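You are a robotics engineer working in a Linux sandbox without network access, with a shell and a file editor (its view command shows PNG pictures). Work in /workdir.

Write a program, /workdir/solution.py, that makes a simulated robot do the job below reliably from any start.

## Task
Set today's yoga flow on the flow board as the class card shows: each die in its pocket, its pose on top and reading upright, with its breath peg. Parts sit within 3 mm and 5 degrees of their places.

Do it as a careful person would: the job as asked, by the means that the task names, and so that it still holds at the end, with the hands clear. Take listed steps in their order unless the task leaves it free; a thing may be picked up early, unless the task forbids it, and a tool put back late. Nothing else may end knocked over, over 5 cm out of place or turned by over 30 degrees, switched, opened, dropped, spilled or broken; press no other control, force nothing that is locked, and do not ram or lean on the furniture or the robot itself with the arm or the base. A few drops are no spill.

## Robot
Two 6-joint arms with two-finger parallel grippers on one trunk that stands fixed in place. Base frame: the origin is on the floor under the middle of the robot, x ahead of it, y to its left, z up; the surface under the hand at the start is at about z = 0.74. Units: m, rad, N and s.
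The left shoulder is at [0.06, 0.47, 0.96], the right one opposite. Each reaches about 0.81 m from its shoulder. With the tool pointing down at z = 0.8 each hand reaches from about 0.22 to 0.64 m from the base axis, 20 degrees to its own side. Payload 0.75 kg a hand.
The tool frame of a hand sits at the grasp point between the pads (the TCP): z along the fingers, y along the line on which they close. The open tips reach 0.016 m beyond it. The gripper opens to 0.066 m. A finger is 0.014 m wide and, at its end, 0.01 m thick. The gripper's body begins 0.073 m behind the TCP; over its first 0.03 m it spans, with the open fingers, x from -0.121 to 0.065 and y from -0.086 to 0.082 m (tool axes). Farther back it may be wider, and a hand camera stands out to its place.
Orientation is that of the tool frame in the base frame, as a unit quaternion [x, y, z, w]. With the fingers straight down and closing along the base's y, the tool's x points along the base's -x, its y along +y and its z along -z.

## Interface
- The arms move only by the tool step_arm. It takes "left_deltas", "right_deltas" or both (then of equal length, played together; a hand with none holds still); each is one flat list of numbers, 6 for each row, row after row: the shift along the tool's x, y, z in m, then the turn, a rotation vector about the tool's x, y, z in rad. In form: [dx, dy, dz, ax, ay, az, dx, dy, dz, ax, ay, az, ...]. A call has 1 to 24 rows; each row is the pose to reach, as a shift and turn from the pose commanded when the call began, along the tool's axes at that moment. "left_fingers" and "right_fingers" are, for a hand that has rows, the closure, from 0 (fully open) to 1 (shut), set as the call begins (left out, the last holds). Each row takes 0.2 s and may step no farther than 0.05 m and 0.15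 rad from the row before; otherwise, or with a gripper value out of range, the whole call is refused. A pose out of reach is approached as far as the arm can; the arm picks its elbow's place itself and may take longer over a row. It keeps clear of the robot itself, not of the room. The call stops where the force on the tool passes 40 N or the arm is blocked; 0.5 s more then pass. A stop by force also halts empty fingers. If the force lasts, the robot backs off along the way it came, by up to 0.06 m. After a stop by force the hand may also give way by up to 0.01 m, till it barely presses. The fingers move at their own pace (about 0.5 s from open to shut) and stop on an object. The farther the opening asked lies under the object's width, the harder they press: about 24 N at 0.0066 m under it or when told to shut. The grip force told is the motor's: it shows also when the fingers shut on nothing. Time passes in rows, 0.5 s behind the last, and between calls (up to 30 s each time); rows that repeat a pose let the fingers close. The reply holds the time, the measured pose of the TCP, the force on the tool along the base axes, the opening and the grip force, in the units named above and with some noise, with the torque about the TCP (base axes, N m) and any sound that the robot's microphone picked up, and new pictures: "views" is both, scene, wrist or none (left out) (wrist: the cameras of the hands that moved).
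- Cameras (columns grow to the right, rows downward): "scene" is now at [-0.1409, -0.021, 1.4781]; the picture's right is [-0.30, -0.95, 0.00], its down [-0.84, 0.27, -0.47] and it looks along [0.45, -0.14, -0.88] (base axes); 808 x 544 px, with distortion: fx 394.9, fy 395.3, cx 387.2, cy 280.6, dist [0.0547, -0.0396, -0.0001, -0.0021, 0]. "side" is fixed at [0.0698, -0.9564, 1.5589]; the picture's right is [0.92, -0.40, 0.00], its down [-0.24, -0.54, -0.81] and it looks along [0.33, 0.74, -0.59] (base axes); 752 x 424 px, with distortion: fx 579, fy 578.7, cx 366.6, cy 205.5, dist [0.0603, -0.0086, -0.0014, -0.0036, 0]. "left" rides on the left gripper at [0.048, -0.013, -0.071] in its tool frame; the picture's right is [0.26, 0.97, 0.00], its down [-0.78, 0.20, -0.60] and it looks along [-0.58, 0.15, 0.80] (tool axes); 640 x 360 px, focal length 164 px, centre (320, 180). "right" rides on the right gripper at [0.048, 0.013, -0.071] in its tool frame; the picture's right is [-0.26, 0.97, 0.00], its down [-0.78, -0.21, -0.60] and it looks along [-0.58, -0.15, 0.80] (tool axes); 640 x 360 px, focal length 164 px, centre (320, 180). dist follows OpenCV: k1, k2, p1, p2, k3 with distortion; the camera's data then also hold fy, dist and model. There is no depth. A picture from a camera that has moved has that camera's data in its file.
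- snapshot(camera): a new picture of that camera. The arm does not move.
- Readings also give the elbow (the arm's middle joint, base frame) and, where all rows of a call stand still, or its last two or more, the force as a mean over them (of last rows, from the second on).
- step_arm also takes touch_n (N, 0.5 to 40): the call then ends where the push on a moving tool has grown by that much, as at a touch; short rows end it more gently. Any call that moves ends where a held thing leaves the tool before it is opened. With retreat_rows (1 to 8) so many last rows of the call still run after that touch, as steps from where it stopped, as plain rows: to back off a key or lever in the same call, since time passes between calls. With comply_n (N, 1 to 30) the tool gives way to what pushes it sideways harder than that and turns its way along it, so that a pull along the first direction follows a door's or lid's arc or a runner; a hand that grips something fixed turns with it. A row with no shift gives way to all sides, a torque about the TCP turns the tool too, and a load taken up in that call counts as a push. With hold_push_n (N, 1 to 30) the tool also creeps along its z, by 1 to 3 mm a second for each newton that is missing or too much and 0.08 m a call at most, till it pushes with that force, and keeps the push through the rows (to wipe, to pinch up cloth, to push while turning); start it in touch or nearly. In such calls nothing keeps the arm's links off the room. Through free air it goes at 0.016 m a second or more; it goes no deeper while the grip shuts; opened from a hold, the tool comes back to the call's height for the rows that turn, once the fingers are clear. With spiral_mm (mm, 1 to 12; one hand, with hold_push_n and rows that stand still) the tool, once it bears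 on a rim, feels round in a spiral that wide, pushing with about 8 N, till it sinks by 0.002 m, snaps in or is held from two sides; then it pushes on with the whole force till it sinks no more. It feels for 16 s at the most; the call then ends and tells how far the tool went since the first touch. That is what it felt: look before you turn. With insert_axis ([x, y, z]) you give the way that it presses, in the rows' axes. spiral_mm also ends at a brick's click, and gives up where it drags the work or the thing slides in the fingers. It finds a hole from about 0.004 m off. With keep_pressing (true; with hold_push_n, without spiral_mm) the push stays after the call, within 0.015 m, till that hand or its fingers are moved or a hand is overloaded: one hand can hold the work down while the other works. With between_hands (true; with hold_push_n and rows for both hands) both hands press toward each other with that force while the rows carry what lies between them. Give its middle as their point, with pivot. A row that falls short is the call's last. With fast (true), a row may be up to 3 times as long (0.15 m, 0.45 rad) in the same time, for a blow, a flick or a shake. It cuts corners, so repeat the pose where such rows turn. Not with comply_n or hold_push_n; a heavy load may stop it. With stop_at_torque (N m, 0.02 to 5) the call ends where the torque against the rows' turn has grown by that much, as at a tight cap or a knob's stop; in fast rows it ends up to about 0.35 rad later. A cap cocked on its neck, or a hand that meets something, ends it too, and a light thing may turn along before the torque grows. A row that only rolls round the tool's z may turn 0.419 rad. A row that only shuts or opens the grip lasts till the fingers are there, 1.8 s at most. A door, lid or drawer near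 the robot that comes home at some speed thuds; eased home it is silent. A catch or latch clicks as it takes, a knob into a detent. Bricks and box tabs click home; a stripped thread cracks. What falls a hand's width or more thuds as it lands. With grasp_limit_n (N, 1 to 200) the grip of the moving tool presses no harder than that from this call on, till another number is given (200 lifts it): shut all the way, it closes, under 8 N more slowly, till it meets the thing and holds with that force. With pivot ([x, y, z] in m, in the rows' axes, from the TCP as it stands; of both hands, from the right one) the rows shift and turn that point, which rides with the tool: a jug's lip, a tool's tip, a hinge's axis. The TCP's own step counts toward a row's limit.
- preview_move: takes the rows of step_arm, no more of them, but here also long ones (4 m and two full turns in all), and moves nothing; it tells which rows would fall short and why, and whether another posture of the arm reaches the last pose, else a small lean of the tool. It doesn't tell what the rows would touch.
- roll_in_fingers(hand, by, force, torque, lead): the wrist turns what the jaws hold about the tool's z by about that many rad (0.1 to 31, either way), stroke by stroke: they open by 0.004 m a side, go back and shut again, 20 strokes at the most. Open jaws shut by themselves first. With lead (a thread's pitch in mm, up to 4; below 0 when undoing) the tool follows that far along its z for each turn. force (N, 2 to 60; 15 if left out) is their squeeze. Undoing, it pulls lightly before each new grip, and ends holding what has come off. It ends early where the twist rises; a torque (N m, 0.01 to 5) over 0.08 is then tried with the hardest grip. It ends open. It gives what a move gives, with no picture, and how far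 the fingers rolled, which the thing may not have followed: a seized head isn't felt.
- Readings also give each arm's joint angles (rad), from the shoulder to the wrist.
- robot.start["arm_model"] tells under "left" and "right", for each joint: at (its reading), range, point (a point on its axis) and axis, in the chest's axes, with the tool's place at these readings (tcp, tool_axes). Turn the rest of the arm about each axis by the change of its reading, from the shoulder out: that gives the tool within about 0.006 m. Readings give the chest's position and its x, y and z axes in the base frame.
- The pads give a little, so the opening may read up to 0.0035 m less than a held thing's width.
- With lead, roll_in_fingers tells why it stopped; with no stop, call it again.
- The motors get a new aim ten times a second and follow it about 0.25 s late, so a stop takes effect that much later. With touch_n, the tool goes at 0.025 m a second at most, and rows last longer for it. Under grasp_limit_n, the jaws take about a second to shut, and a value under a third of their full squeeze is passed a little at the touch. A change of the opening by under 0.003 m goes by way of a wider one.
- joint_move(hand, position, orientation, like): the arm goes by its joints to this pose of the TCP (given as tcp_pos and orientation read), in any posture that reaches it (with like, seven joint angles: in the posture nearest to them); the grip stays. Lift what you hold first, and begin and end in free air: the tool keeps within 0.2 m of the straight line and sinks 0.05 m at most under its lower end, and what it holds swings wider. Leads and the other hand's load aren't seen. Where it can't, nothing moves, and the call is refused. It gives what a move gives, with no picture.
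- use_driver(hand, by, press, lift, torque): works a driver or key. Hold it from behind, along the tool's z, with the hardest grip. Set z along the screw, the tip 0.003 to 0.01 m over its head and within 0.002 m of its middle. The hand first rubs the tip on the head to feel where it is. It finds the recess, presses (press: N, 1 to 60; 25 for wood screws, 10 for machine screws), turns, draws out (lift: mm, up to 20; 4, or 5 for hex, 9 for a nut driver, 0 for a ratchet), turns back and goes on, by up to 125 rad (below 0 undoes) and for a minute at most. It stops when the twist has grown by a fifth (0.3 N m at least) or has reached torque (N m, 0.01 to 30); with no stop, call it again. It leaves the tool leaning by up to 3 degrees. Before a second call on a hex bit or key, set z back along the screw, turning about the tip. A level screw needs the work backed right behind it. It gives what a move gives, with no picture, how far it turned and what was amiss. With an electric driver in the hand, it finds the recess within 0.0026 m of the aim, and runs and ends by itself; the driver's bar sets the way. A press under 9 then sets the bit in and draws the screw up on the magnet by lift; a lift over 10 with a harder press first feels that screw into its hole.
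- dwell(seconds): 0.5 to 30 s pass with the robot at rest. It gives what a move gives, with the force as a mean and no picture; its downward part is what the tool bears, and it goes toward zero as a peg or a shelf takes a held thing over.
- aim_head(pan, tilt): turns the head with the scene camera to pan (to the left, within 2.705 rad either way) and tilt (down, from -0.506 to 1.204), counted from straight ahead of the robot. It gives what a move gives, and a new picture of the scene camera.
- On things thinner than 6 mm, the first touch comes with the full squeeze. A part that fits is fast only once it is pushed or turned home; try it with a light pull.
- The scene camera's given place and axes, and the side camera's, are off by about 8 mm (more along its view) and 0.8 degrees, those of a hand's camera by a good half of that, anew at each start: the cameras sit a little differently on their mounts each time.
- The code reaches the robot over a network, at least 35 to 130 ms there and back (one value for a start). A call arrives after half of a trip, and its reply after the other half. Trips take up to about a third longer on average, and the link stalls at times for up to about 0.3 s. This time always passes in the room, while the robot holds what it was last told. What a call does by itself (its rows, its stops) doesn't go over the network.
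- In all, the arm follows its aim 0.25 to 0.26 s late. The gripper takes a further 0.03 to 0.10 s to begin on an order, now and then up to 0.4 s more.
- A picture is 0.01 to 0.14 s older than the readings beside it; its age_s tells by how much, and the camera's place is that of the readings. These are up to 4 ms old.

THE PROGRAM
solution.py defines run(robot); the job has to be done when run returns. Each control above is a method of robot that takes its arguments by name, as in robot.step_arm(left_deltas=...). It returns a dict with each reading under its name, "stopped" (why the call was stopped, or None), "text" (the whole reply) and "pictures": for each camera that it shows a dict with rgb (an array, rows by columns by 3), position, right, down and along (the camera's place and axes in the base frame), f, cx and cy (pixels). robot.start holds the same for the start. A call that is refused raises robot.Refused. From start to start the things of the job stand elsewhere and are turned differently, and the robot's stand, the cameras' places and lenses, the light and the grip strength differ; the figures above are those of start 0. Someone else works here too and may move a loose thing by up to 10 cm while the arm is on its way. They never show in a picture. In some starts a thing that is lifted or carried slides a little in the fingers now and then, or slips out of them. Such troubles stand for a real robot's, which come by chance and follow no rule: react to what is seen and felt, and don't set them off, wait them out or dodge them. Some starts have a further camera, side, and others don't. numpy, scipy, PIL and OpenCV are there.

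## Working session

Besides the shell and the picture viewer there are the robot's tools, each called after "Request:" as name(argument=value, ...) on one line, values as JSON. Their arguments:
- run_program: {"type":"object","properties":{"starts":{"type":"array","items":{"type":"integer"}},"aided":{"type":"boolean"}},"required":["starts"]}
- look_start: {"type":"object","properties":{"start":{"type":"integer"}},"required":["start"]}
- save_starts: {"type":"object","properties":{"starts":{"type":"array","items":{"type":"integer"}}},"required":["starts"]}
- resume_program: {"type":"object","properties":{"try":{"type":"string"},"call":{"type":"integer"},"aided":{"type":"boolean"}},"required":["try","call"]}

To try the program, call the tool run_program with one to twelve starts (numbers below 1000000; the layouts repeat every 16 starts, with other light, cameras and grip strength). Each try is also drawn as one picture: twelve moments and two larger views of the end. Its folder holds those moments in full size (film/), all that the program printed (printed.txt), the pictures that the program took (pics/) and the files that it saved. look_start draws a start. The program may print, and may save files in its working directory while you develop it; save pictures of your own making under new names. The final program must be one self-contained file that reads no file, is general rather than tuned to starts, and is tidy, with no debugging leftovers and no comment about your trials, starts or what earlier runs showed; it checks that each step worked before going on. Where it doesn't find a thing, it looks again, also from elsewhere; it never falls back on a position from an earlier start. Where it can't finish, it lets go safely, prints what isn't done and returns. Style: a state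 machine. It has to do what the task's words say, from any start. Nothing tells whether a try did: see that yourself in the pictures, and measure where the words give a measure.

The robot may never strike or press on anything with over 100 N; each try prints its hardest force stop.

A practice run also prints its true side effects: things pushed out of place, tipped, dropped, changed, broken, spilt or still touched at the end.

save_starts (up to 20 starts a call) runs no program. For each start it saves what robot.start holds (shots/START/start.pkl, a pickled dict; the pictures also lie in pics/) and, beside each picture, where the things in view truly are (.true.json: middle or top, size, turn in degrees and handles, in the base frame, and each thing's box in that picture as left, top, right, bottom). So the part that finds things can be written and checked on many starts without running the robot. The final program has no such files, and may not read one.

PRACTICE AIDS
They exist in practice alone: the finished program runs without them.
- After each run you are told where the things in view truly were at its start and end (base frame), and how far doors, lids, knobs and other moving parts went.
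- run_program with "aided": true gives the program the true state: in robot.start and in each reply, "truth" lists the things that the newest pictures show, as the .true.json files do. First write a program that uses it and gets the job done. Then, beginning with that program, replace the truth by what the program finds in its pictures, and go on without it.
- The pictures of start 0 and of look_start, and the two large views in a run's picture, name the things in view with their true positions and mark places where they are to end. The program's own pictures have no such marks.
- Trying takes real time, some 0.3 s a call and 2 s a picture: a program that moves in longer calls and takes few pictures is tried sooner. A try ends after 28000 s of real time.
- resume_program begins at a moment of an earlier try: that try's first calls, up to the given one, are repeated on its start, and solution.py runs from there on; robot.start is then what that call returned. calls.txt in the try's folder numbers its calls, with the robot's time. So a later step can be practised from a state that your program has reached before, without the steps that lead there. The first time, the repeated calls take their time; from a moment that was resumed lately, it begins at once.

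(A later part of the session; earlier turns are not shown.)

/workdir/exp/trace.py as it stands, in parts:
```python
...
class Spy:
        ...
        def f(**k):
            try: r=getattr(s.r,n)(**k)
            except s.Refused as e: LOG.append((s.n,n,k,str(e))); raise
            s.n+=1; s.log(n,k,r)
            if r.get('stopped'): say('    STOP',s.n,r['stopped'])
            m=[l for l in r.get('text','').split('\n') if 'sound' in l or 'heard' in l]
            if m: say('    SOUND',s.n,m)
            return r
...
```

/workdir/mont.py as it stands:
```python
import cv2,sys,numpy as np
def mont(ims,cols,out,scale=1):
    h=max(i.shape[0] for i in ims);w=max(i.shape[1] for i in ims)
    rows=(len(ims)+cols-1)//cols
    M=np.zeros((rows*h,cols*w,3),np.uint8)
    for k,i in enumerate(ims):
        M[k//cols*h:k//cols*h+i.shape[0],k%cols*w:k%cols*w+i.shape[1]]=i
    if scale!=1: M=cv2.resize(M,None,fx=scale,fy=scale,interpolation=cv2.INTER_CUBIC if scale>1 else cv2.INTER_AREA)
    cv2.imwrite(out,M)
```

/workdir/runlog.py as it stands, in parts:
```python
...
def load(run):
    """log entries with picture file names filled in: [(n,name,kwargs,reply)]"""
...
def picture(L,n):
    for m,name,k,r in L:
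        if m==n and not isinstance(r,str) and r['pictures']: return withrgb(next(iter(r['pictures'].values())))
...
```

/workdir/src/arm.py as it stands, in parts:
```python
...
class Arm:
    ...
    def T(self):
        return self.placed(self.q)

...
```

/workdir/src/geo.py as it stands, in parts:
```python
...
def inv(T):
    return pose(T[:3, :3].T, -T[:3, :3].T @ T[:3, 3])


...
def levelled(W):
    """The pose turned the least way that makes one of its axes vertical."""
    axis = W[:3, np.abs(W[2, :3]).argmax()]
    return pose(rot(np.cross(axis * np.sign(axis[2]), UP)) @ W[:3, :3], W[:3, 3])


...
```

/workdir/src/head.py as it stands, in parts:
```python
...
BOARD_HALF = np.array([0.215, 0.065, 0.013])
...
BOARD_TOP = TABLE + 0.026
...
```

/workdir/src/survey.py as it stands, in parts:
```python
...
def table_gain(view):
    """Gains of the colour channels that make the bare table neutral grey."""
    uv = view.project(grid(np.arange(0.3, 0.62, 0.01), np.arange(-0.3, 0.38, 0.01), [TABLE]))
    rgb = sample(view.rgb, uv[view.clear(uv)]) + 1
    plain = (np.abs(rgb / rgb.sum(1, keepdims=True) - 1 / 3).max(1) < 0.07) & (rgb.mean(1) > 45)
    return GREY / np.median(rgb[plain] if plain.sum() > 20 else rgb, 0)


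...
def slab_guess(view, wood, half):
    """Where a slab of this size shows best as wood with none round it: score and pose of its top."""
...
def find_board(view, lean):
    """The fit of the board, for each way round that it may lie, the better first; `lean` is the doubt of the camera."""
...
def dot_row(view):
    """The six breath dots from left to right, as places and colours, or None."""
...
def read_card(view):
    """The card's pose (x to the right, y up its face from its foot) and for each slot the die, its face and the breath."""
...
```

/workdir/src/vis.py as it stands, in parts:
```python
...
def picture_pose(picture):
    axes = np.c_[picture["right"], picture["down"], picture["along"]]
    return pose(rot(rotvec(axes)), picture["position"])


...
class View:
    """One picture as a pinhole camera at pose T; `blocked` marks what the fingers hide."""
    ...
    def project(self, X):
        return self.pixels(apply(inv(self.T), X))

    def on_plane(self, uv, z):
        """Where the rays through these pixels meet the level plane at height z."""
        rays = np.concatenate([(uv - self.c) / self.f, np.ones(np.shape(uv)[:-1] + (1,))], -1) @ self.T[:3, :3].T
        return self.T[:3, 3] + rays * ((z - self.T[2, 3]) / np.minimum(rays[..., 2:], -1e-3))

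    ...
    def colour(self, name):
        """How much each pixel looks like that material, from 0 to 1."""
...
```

```bash
cd /workdir; grep -c "cannot plant" runs/016_*/trace.txt; cat > t72.py <<'E'
from dev import *
L=load(sys.argv[1]); ims=[]
for n in (3,4,5):
    p=picture(L,n); v=View(p,picture_pose(p)); g=table_gain(v); v=View(p,picture_pose(p),g)
    print(g,slab_guess(v,v.colour('wood'),BOARD_HALF)[0]); fits=find_board(v,.012); print([(f.support,f.count) for f in fits])
    if fits:
        W=v.T@fits[0].T; B=levelled(W); B[:3,3]=v.on_plane(v.project(W[:3,3]),BOARD_TOP); v.T=B@inv(fits[0].T); d=dot_row(v); print(B[:3,3]*1e3,d and [c for _,c in d],read_card(v)[1])
    if n==3: ims=[p['rgb'][...,::-1].copy(),cv2.merge([(v.colour(c)*255).astype(np.uint8) for c in ('blue','wood','orange')])]
mont(ims,2,'v/a.png',1)
E
python3 t72.py 016_start57
```

```text
runs/016_start48/trace.txt:6
runs/016_start55/trace.txt:6
runs/016_start57/trace.txt:0
runs/016_start62/trace.txt:6
[ 0.9  0.9  0.9] 0.7839535474777222
[(np.float64(0.8809523809523809), 333), (np.float64(0.4497354497354497), 170)]
[ 571.1  167.5  766. ] ['blue', 'orange', 'orange', 'blue', 'blue', 'orange'] None
[ 0.9  0.9  0.9] 0.7766952514648438
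[(np.float64(0.873015873015873), 330), (np.float64(0.5291005291005291), 200)]
[ 573.5  171.   766. ] ['blue', 'orange', 'orange', 'blue', 'blue', 'orange'] None
[ 0.9  0.9  0.9] 0.7934558391571045
[(np.float64(0.8505434782608695), 313), (np.float64(0.44565217391304346), 164)]
[ 569.8  164.1  766. ] ['blue', 'orange', 'orange', 'blue', 'blue', 'orange'] None
```

View /workdir/v/a.png

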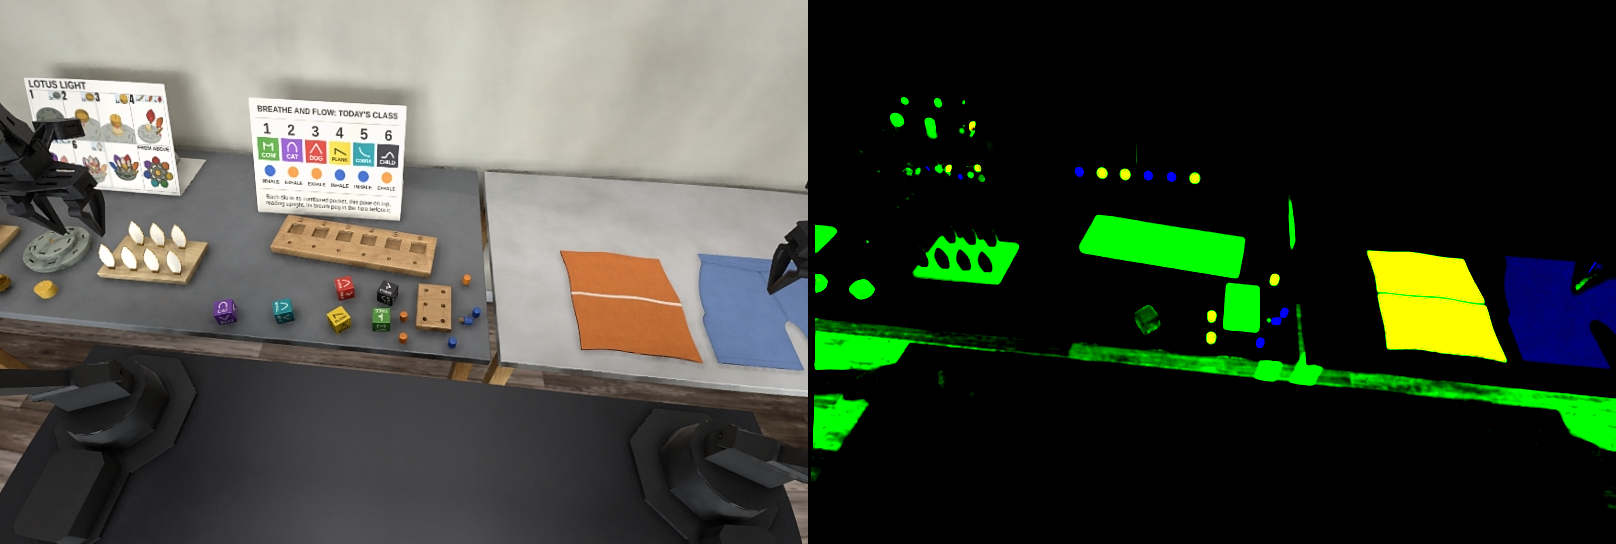

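```bash
cd /workdir && wc -l src/*.py && cat mk.sh && ls runs | tail -20
```

```text
   147 src/arm.py
   105 src/geo.py
    56 src/head.py
    29 src/ink.py
   566 src/job.py
    45 src/kin.py
   279 src/plan.py
   373 src/see.py
   127 src/survey.py
   329 src/vis.py
    16 src/vis0.py
  2072 total
#!/bin/bash
# ./mk.sh -> final build; ./mk.sh dev -> with trace
S="src/head.py src/ink.py src/geo.py src/vis.py src/see.py src/survey.py src/arm.py src/plan.py src/job.py"
if [ "$1" = dev ]; then cat $S exp/trace.py $2 > solution.py; else cat $S > solution.py; fi
python3 -m py_compile solution.py
013_start33
013_start36
014_start28
014_start29
014_start33
014_start34
014_start36
014_start37
015_start35
015_start38
015_start39
015_start41
015_start42
015_start43
015_start46
015_start47
016_start48
016_start55
016_start57
016_start62
```

```bash
cd /workdir && cat src/head.py src/survey.py && cat t72.py
```

```text
import base64
import contextlib
import enum
import functools
import itertools
import zlib

import cv2
import numpy as np
from scipy.optimize import linear_sum_assignment
from scipy.spatial.transform import Rotation

UP = np.array([0.0, 0.0, 1.0])
TABLE = 0.74
GREY = 100.0
SLOTS = 6
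BOARD_HALF = np.array([0.215, 0.065, 0.013])
BOARD_ROUND = 0.002
BOARD_TOP = TABLE + 0.026
PITCH, POCKET_V, POCKET_HALF, HOLE_V, HOLE_RADIUS = 0.068, 0.016, 0.0205, -0.040, 0.0048
COLOURS = {"wood": (33, 12, 0.17, 0.3), "red": (357, 11, 0.4, 0.6), "orange": (24, 9, -0.02, 0.07), "yellow": (50, 9, 0.55, 0.7),
           "green": (108, 28, 0.3, 0.45), "teal": (183, 17, 0.35, 0.55), "blue": (222, 14, 0.3, 0.48), "purple": (274, 22, 0.28, 0.42)}
TIP = np.array([0.004, 0, 0.0164])
FINGER_OUTLINE = [((9.3, 0, 16.4), (-1.1, 0, 16.4), 4, 0.25, 0.75), ((-1.1, 0, 16.4), (-22.3, 6, -40), 14, 0.08, 0.9),
                  ((15.7, 18.4, -20), (9.3, 0, 16.4), 12, 0.1, 0.92)]
FINGER_PIECES = [
    [(9.3, 0, 16.4), (-1.1, 0, 16.4), (-22.3, 6, -40), (18.8, 5.7, -36), (15.7, 18.4, -20), (-14, 18.4, -20), (19, 24, -34), (-22, 26, -42)],
    [(x, y, z) for x, z in ((18.8, -36), (24, -44), (25.5, -49), (24, -54), (19, -57.5), (-19, -57.5), (-25, -52), (-25, -45)) for y in (6.5, 27)],
    [(x, y, z) for x in (-19, 19) for y in (7.7, 27) for z in (-57, -72)]]
FULL_OPENING = 0.066
SAG = np.array([[0, 0, 0], [15.7, 10.8, 2.6], [0, 9.5, 2.9], [0, 0, 8], [0, 0, 6], [0, 0, 0]]) * 1e-3
PLAY, PLAY_BY_LOAD = np.array([4.4, 3.0, 5.5, 2.0, 1.0, 3.5]) * 1e-3, np.array([0, 0.5, 0, 0, 0, 0])
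OFFSET_SPREAD = np.array([0.02, 0.02, 0.02, 0.04, 0.04, 0.04] + [0.025, 0.016, 0.01] + [0.004] * 3 + [0.02] * 3)
SCATTER = np.array([0.0006] * 3 + [0.003] * 3)
DIE_HALF, DIE_ROUND, POCKET_DEPTH = 0.02, 0.002, 0.012
HEAD_RADIUS, HEAD_HALF, HEAD_ROUND = 0.009, 0.010, 0.0015
STEM_RADIUS, STEM_END, STEM_ROUND = 0.004, -0.021, 0.0026
DICE = {"green": ("COW", "STAFF", "TREE"), "purple": ("CAT", "STAR", "BOAT"), "red": ("DOG", "WHEEL", "CHAIR"),
        "yellow": ("PLANK", "TREE", "STAR"), "teal": ("COBRA", "BOAT", "WHEEL"), "black": ("CHILD", "CHAIR", "STAFF")}
BREATHS = ("blue", "orange")
WORK_AREA = np.array([[0.17, -0.37], [0.74, 0.58]])
HOLDER_HALF = np.array([0.04, 0.062, 0.01])
CARD_WIDTH, CARD_LENGTH, CARD_LEAN, CARD_PITCH, CARD_DOTS, CARD_TILES, CARD_SCALE = 0.42, 0.3, 0.52, 0.0672, 0.1165, 0.174, 1.5
HAND_BOXES = [((-0.036, -0.086, -0.115), (0.036, 0.086, -0.073)), ((-0.125, -0.024, -0.14), (-0.036, 0.024, -0.088)),
              ((-0.035, -0.035, -0.23), (0.035, 0.035, -0.115))]
CAMERA_BLOCK = np.array([(x, y, -0.14) for x in (-0.125, -0.095, -0.065) for y in (-0.024, 0, 0.024)])
ROBOT_PLATE = np.array([(x, y, 0.835) for x in (-0.1, 0.175) for y in (-0.75, 0.75)])
GRIP = np.array([0.004, 0, 0.0124])
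HOVER, NEAR = 0.05, 0.22
RISK_BY_MARGIN = {0.012: 0.0, 0.008: 0.2, 0.005: 0.7, 0.002: 2.5, 0.0: 6.0}
REGRASP_COST = 1.0
HEAD_AIMS = [(0.1, 0.9), (-0.2, 0.8), (0.4, 1.0)]
PARK = {"left": (0.27, 0.55, 1.06), "right": (0.27, -0.55, 1.06)}
CALIBRATION = [(0.05, 0.14, 0.0, 15), (0.15, 0.1, 0.7, 35), (-0.05, 0.1, -0.6, -10), (0.1, 0.12, -0.9, 30), (0.0, 0.09, 0.8, 0),
               (0.2, 0.11, 0.0, -5), (0.12, 0.15, 0.3, 40), (-0.1, 0.13, 0.0, 30)]
HOPS, TRIES, MAX_SETBACKS = 7, 8, 40


# ---------------------------------------------------------------- the table from above

def table_gain(view):
    """Gains of the colour channels that make the bare table neutral grey."""
    uv = view.project(grid(np.arange(0.3, 0.62, 0.01), np.arange(-0.3, 0.38, 0.01), [TABLE]))
    rgb = sample(view.rgb, uv[view.clear(uv)]) + 1
    plain = (np.abs(rgb / rgb.sum(1, keepdims=True) - 1 / 3).max(1) < 0.07) & (rgb.mean(1) > 45)
    return GREY / np.median(rgb[plain] if plain.sum() > 20 else rgb, 0)


def top_view(view, picture, z):
    """A grid of level points at height z over the work area, and the picture's values there."""
    xs, ys = (np.arange(low - 0.05, high + 0.1, 0.005) for low, high in WORK_AREA.T)
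    points = grid(xs, ys, [z]).reshape(len(xs), len(ys), 3)
    uv = view.project(points)
    return points, sample(picture, uv) * view.clear(uv)


def corners_of(half):
    """Corners of a box whose frame lies in the middle of its top."""
    return grid((-half[0], half[0]), (-half[1], half[1]), (-2 * half[2], 0))


def slab_guess(view, wood, half):
    """Where a slab of this size shows best as wood with none round it: score and pose of its top."""
    points, plan = top_view(view, wood, TABLE + 2 * half[2])
    steps = np.arange(-50, 51) * 0.005
    best = (-1.0, None)
    for yaw in np.arange(60) * np.pi / 60:
        outside = (np.abs(grid(steps, steps) @ rz(yaw)[:2, :2]) - half[:2]).max(1).reshape(len(steps), -1)
        inside, ring = outside < 0, (outside > 0.002) & (outside < 0.03)
        _, score, _, (j, i) = cv2.minMaxLoc(cv2.filter2D(plan, -1, inside / inside.sum() - ring / ring.sum(), borderType=0))
        if score > best[0]:
            best = (score, pose(rz(yaw), points[i, j]))
    return best


def find_board(view, lean):
    """The fit of the board, for each way round that it may lie, the better first; `lean` is the doubt of the camera."""
    score, W = slab_guess(view, view.colour("wood"), BOARD_HALF)
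    if score < 0.35:
        return []
    fits = []
    for turn in (0, np.pi):
        T = inv(view.T) @ W @ pose(rz(turn))
        prior = resting_belief(view, (0.02, 0.02, lean), (lean, lean, 0.1))
        fits.append(fit_pose(view, T, board_matches(view, view.blocked), (5, 4, 3, 2, 2), prior, T[:3, 3]))
    return sorted(fits, key=lambda fit: -fit.count)


def find_woodwork(view, known):
    """The peg holder's pose (or None) and the outlines of any other wooden things, given the corners of the known things."""
    hidden = np.zeros_like(view.blocked)
    for corners in known:
        view.draw(hidden, apply(inv(view.T), corners))
    wood = view.colour("wood") * (1 - view.colour("orange")) * (cv2.dilate(hidden, np.ones((5, 5), np.uint8)) == 0)
    score, holder = slab_guess(view, wood, HOLDER_HALF)
    if score > 0.55:
        creases = box_creases(HOLDER_HALF - BOARD_ROUND, 0.005)
        creases[0] -= HOLDER_HALF[2] * UP
        T = inv(view.T) @ holder

        def match(T, reach):
            return colour_edges(view, T, *rounded_outline(creases, BOARD_ROUND, inv(T)[:3, 3]), reach, hidden, "wood")
        holder = view.T @ fit_pose(view, T, match, (5, 3, 2), resting_belief(view, (0.02, 0.02, 0.001), (0.003, 0.003, 0.1)), T[:3, 3]).T
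        wood = wood * (view.draw(np.zeros_like(hidden), apply(inv(view.T) @ holder, corners_of(HOLDER_HALF * 1.1))) == 0)
    points, plan = top_view(view, wood, TABLE + 0.01)
    solid = cv2.morphologyEx(((plan > 0.5) & (points[..., 0] > 0.28)).astype(np.uint8), cv2.MORPH_CLOSE, np.ones((3, 3), np.uint8))
    count, labels, stats, _ = cv2.connectedComponentsWithStats(cv2.morphologyEx(solid, cv2.MORPH_OPEN, np.ones((5, 5), np.uint8)))
    return holder if score > 0.55 else None, [points[labels == k] for k in range(1, count) if stats[k, cv2.CC_STAT_AREA] > 40]


def free_spots(view):
    """Places with plenty of bare table round them, the roomiest first."""
    level = view.rgb.mean(-1) / GREY
    points, plan = top_view(view, view.colour("grey") * ((level > 0.55) & (level < 1.5)), TABLE)
    room = cv2.distanceTransform(cv2.medianBlur((plan > 0.5).astype(np.uint8), 3), cv2.DIST_L2, 5) * 0.005
    room *= (points[..., 0] > 0.28) & (points[..., 0] < 0.5) & (points[..., 1] > -0.33) & (points[..., 1] < 0.42)
    spots = []
    while room.max() > 0.04 and len(spots) < 9:
        spots.append(points[np.unravel_index(room.argmax(), room.shape)])
        room *= np.linalg.norm(points - spots[-1], axis=-1) > 0.07
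    return spots


# ---------------------------------------------------------------- the class card

def dot_row(view):
    """The six breath dots from left to right, as places and colours, or None."""
    height = TABLE + CARD_DOTS * np.cos(CARD_LEAN)
    dots = []
    for colour in BREATHS:
        _, _, stats, middles = cv2.connectedComponentsWithStats(solid_patches(view, colour))
        for area, p in zip(stats[1:, cv2.CC_STAT_AREA], view.on_plane(middles[1:], height)):
            if 0.02 < np.sqrt(area) * apply(inv(view.T), p)[2] / view.f[0] < 0.045:
                dots.append((p, colour))
    places = np.array([p for p, _ in dots])
    for first in places:
        for last in places:
            if abs(np.linalg.norm(last - first) - (SLOTS - 1) * CARD_PITCH) < 0.025 and first[1] > last[1]:
                misses = np.linalg.norm(np.linspace(first, last, SLOTS)[:, None] - places, axis=-1)
                if misses.min(1).max() < 0.008:
                    return [dots[k] for k in misses.argmin(1)]
    return None


def read_card(view):
    """The card's pose (x to the right, y up its face from its foot) and for each slot the die, its face and the breath."""
    dots = dot_row(view)
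    if dots is None:
        return None, None
    places = np.array([p for p, _ in dots])
    card = pose(rz(heading(places[-1] - places[0])) @ rx(np.pi / 2 - CARD_LEAN), places.mean(0)) @ pose(p=(0, -CARD_DOTS, 0))
    shifts = grid(*[np.linspace(-0.006, 0.006, 9)] * 2, [0])
    flow = []
    for place, breath in dots:
        cells = np.c_[FACE_CELLS * CARD_SCALE + [0, CARD_TILES - CARD_DOTS], np.zeros(len(FACE_CELLS))] + shifts[:, None]
        uv = view.project(place + cells @ card[:3, :3].T)
        colour = max(DICE, key=lambda colour: sample(view.colour(colour), uv).mean())
        level = normalised(ink_level(sample(view.rgb, uv), colour))
        scores = [(level @ normalised(printed(name, FACE_CELLS, 0.0015))).max() for name in DICE[colour]]
        if max(scores) < 0.55:
            return None, None
        flow.append((colour, FACE_POSE.index(int(np.argmax(scores))), breath))
    return (card, flow) if len({colour for colour, _, _ in flow}) == SLOTS else (None, None)
from dev import *
L=load(sys.argv[1]); ims=[]
for n in (3,4,5):
    p=picture(L,n); v=View(p,picture_pose(p)); g=table_gain(v); v=View(p,picture_pose(p),g)
    print(g,slab_guess(v,v.colour('wood'),BOARD_HALF)[0]); fits=find_board(v,.012); print([(f.support,f.count) for f in fits])
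    if fits:
        W=v.T@fits[0].T; B=levelled(W); B[:3,3]=v.on_plane(v.project(W[:3,3]),BOARD_TOP); v.T=B@inv(fits[0].T); d=dot_row(v); print(B[:3,3]*1e3,d and [c for _,c in d],read_card(v)[1])
    if n==3: ims=[p['rgb'][...,::-1].copy(),cv2.merge([(v.colour(c)*255).astype(np.uint8) for c in ('blue','wood','orange')])]
mont(ims,2,'v/a.png',1)
```

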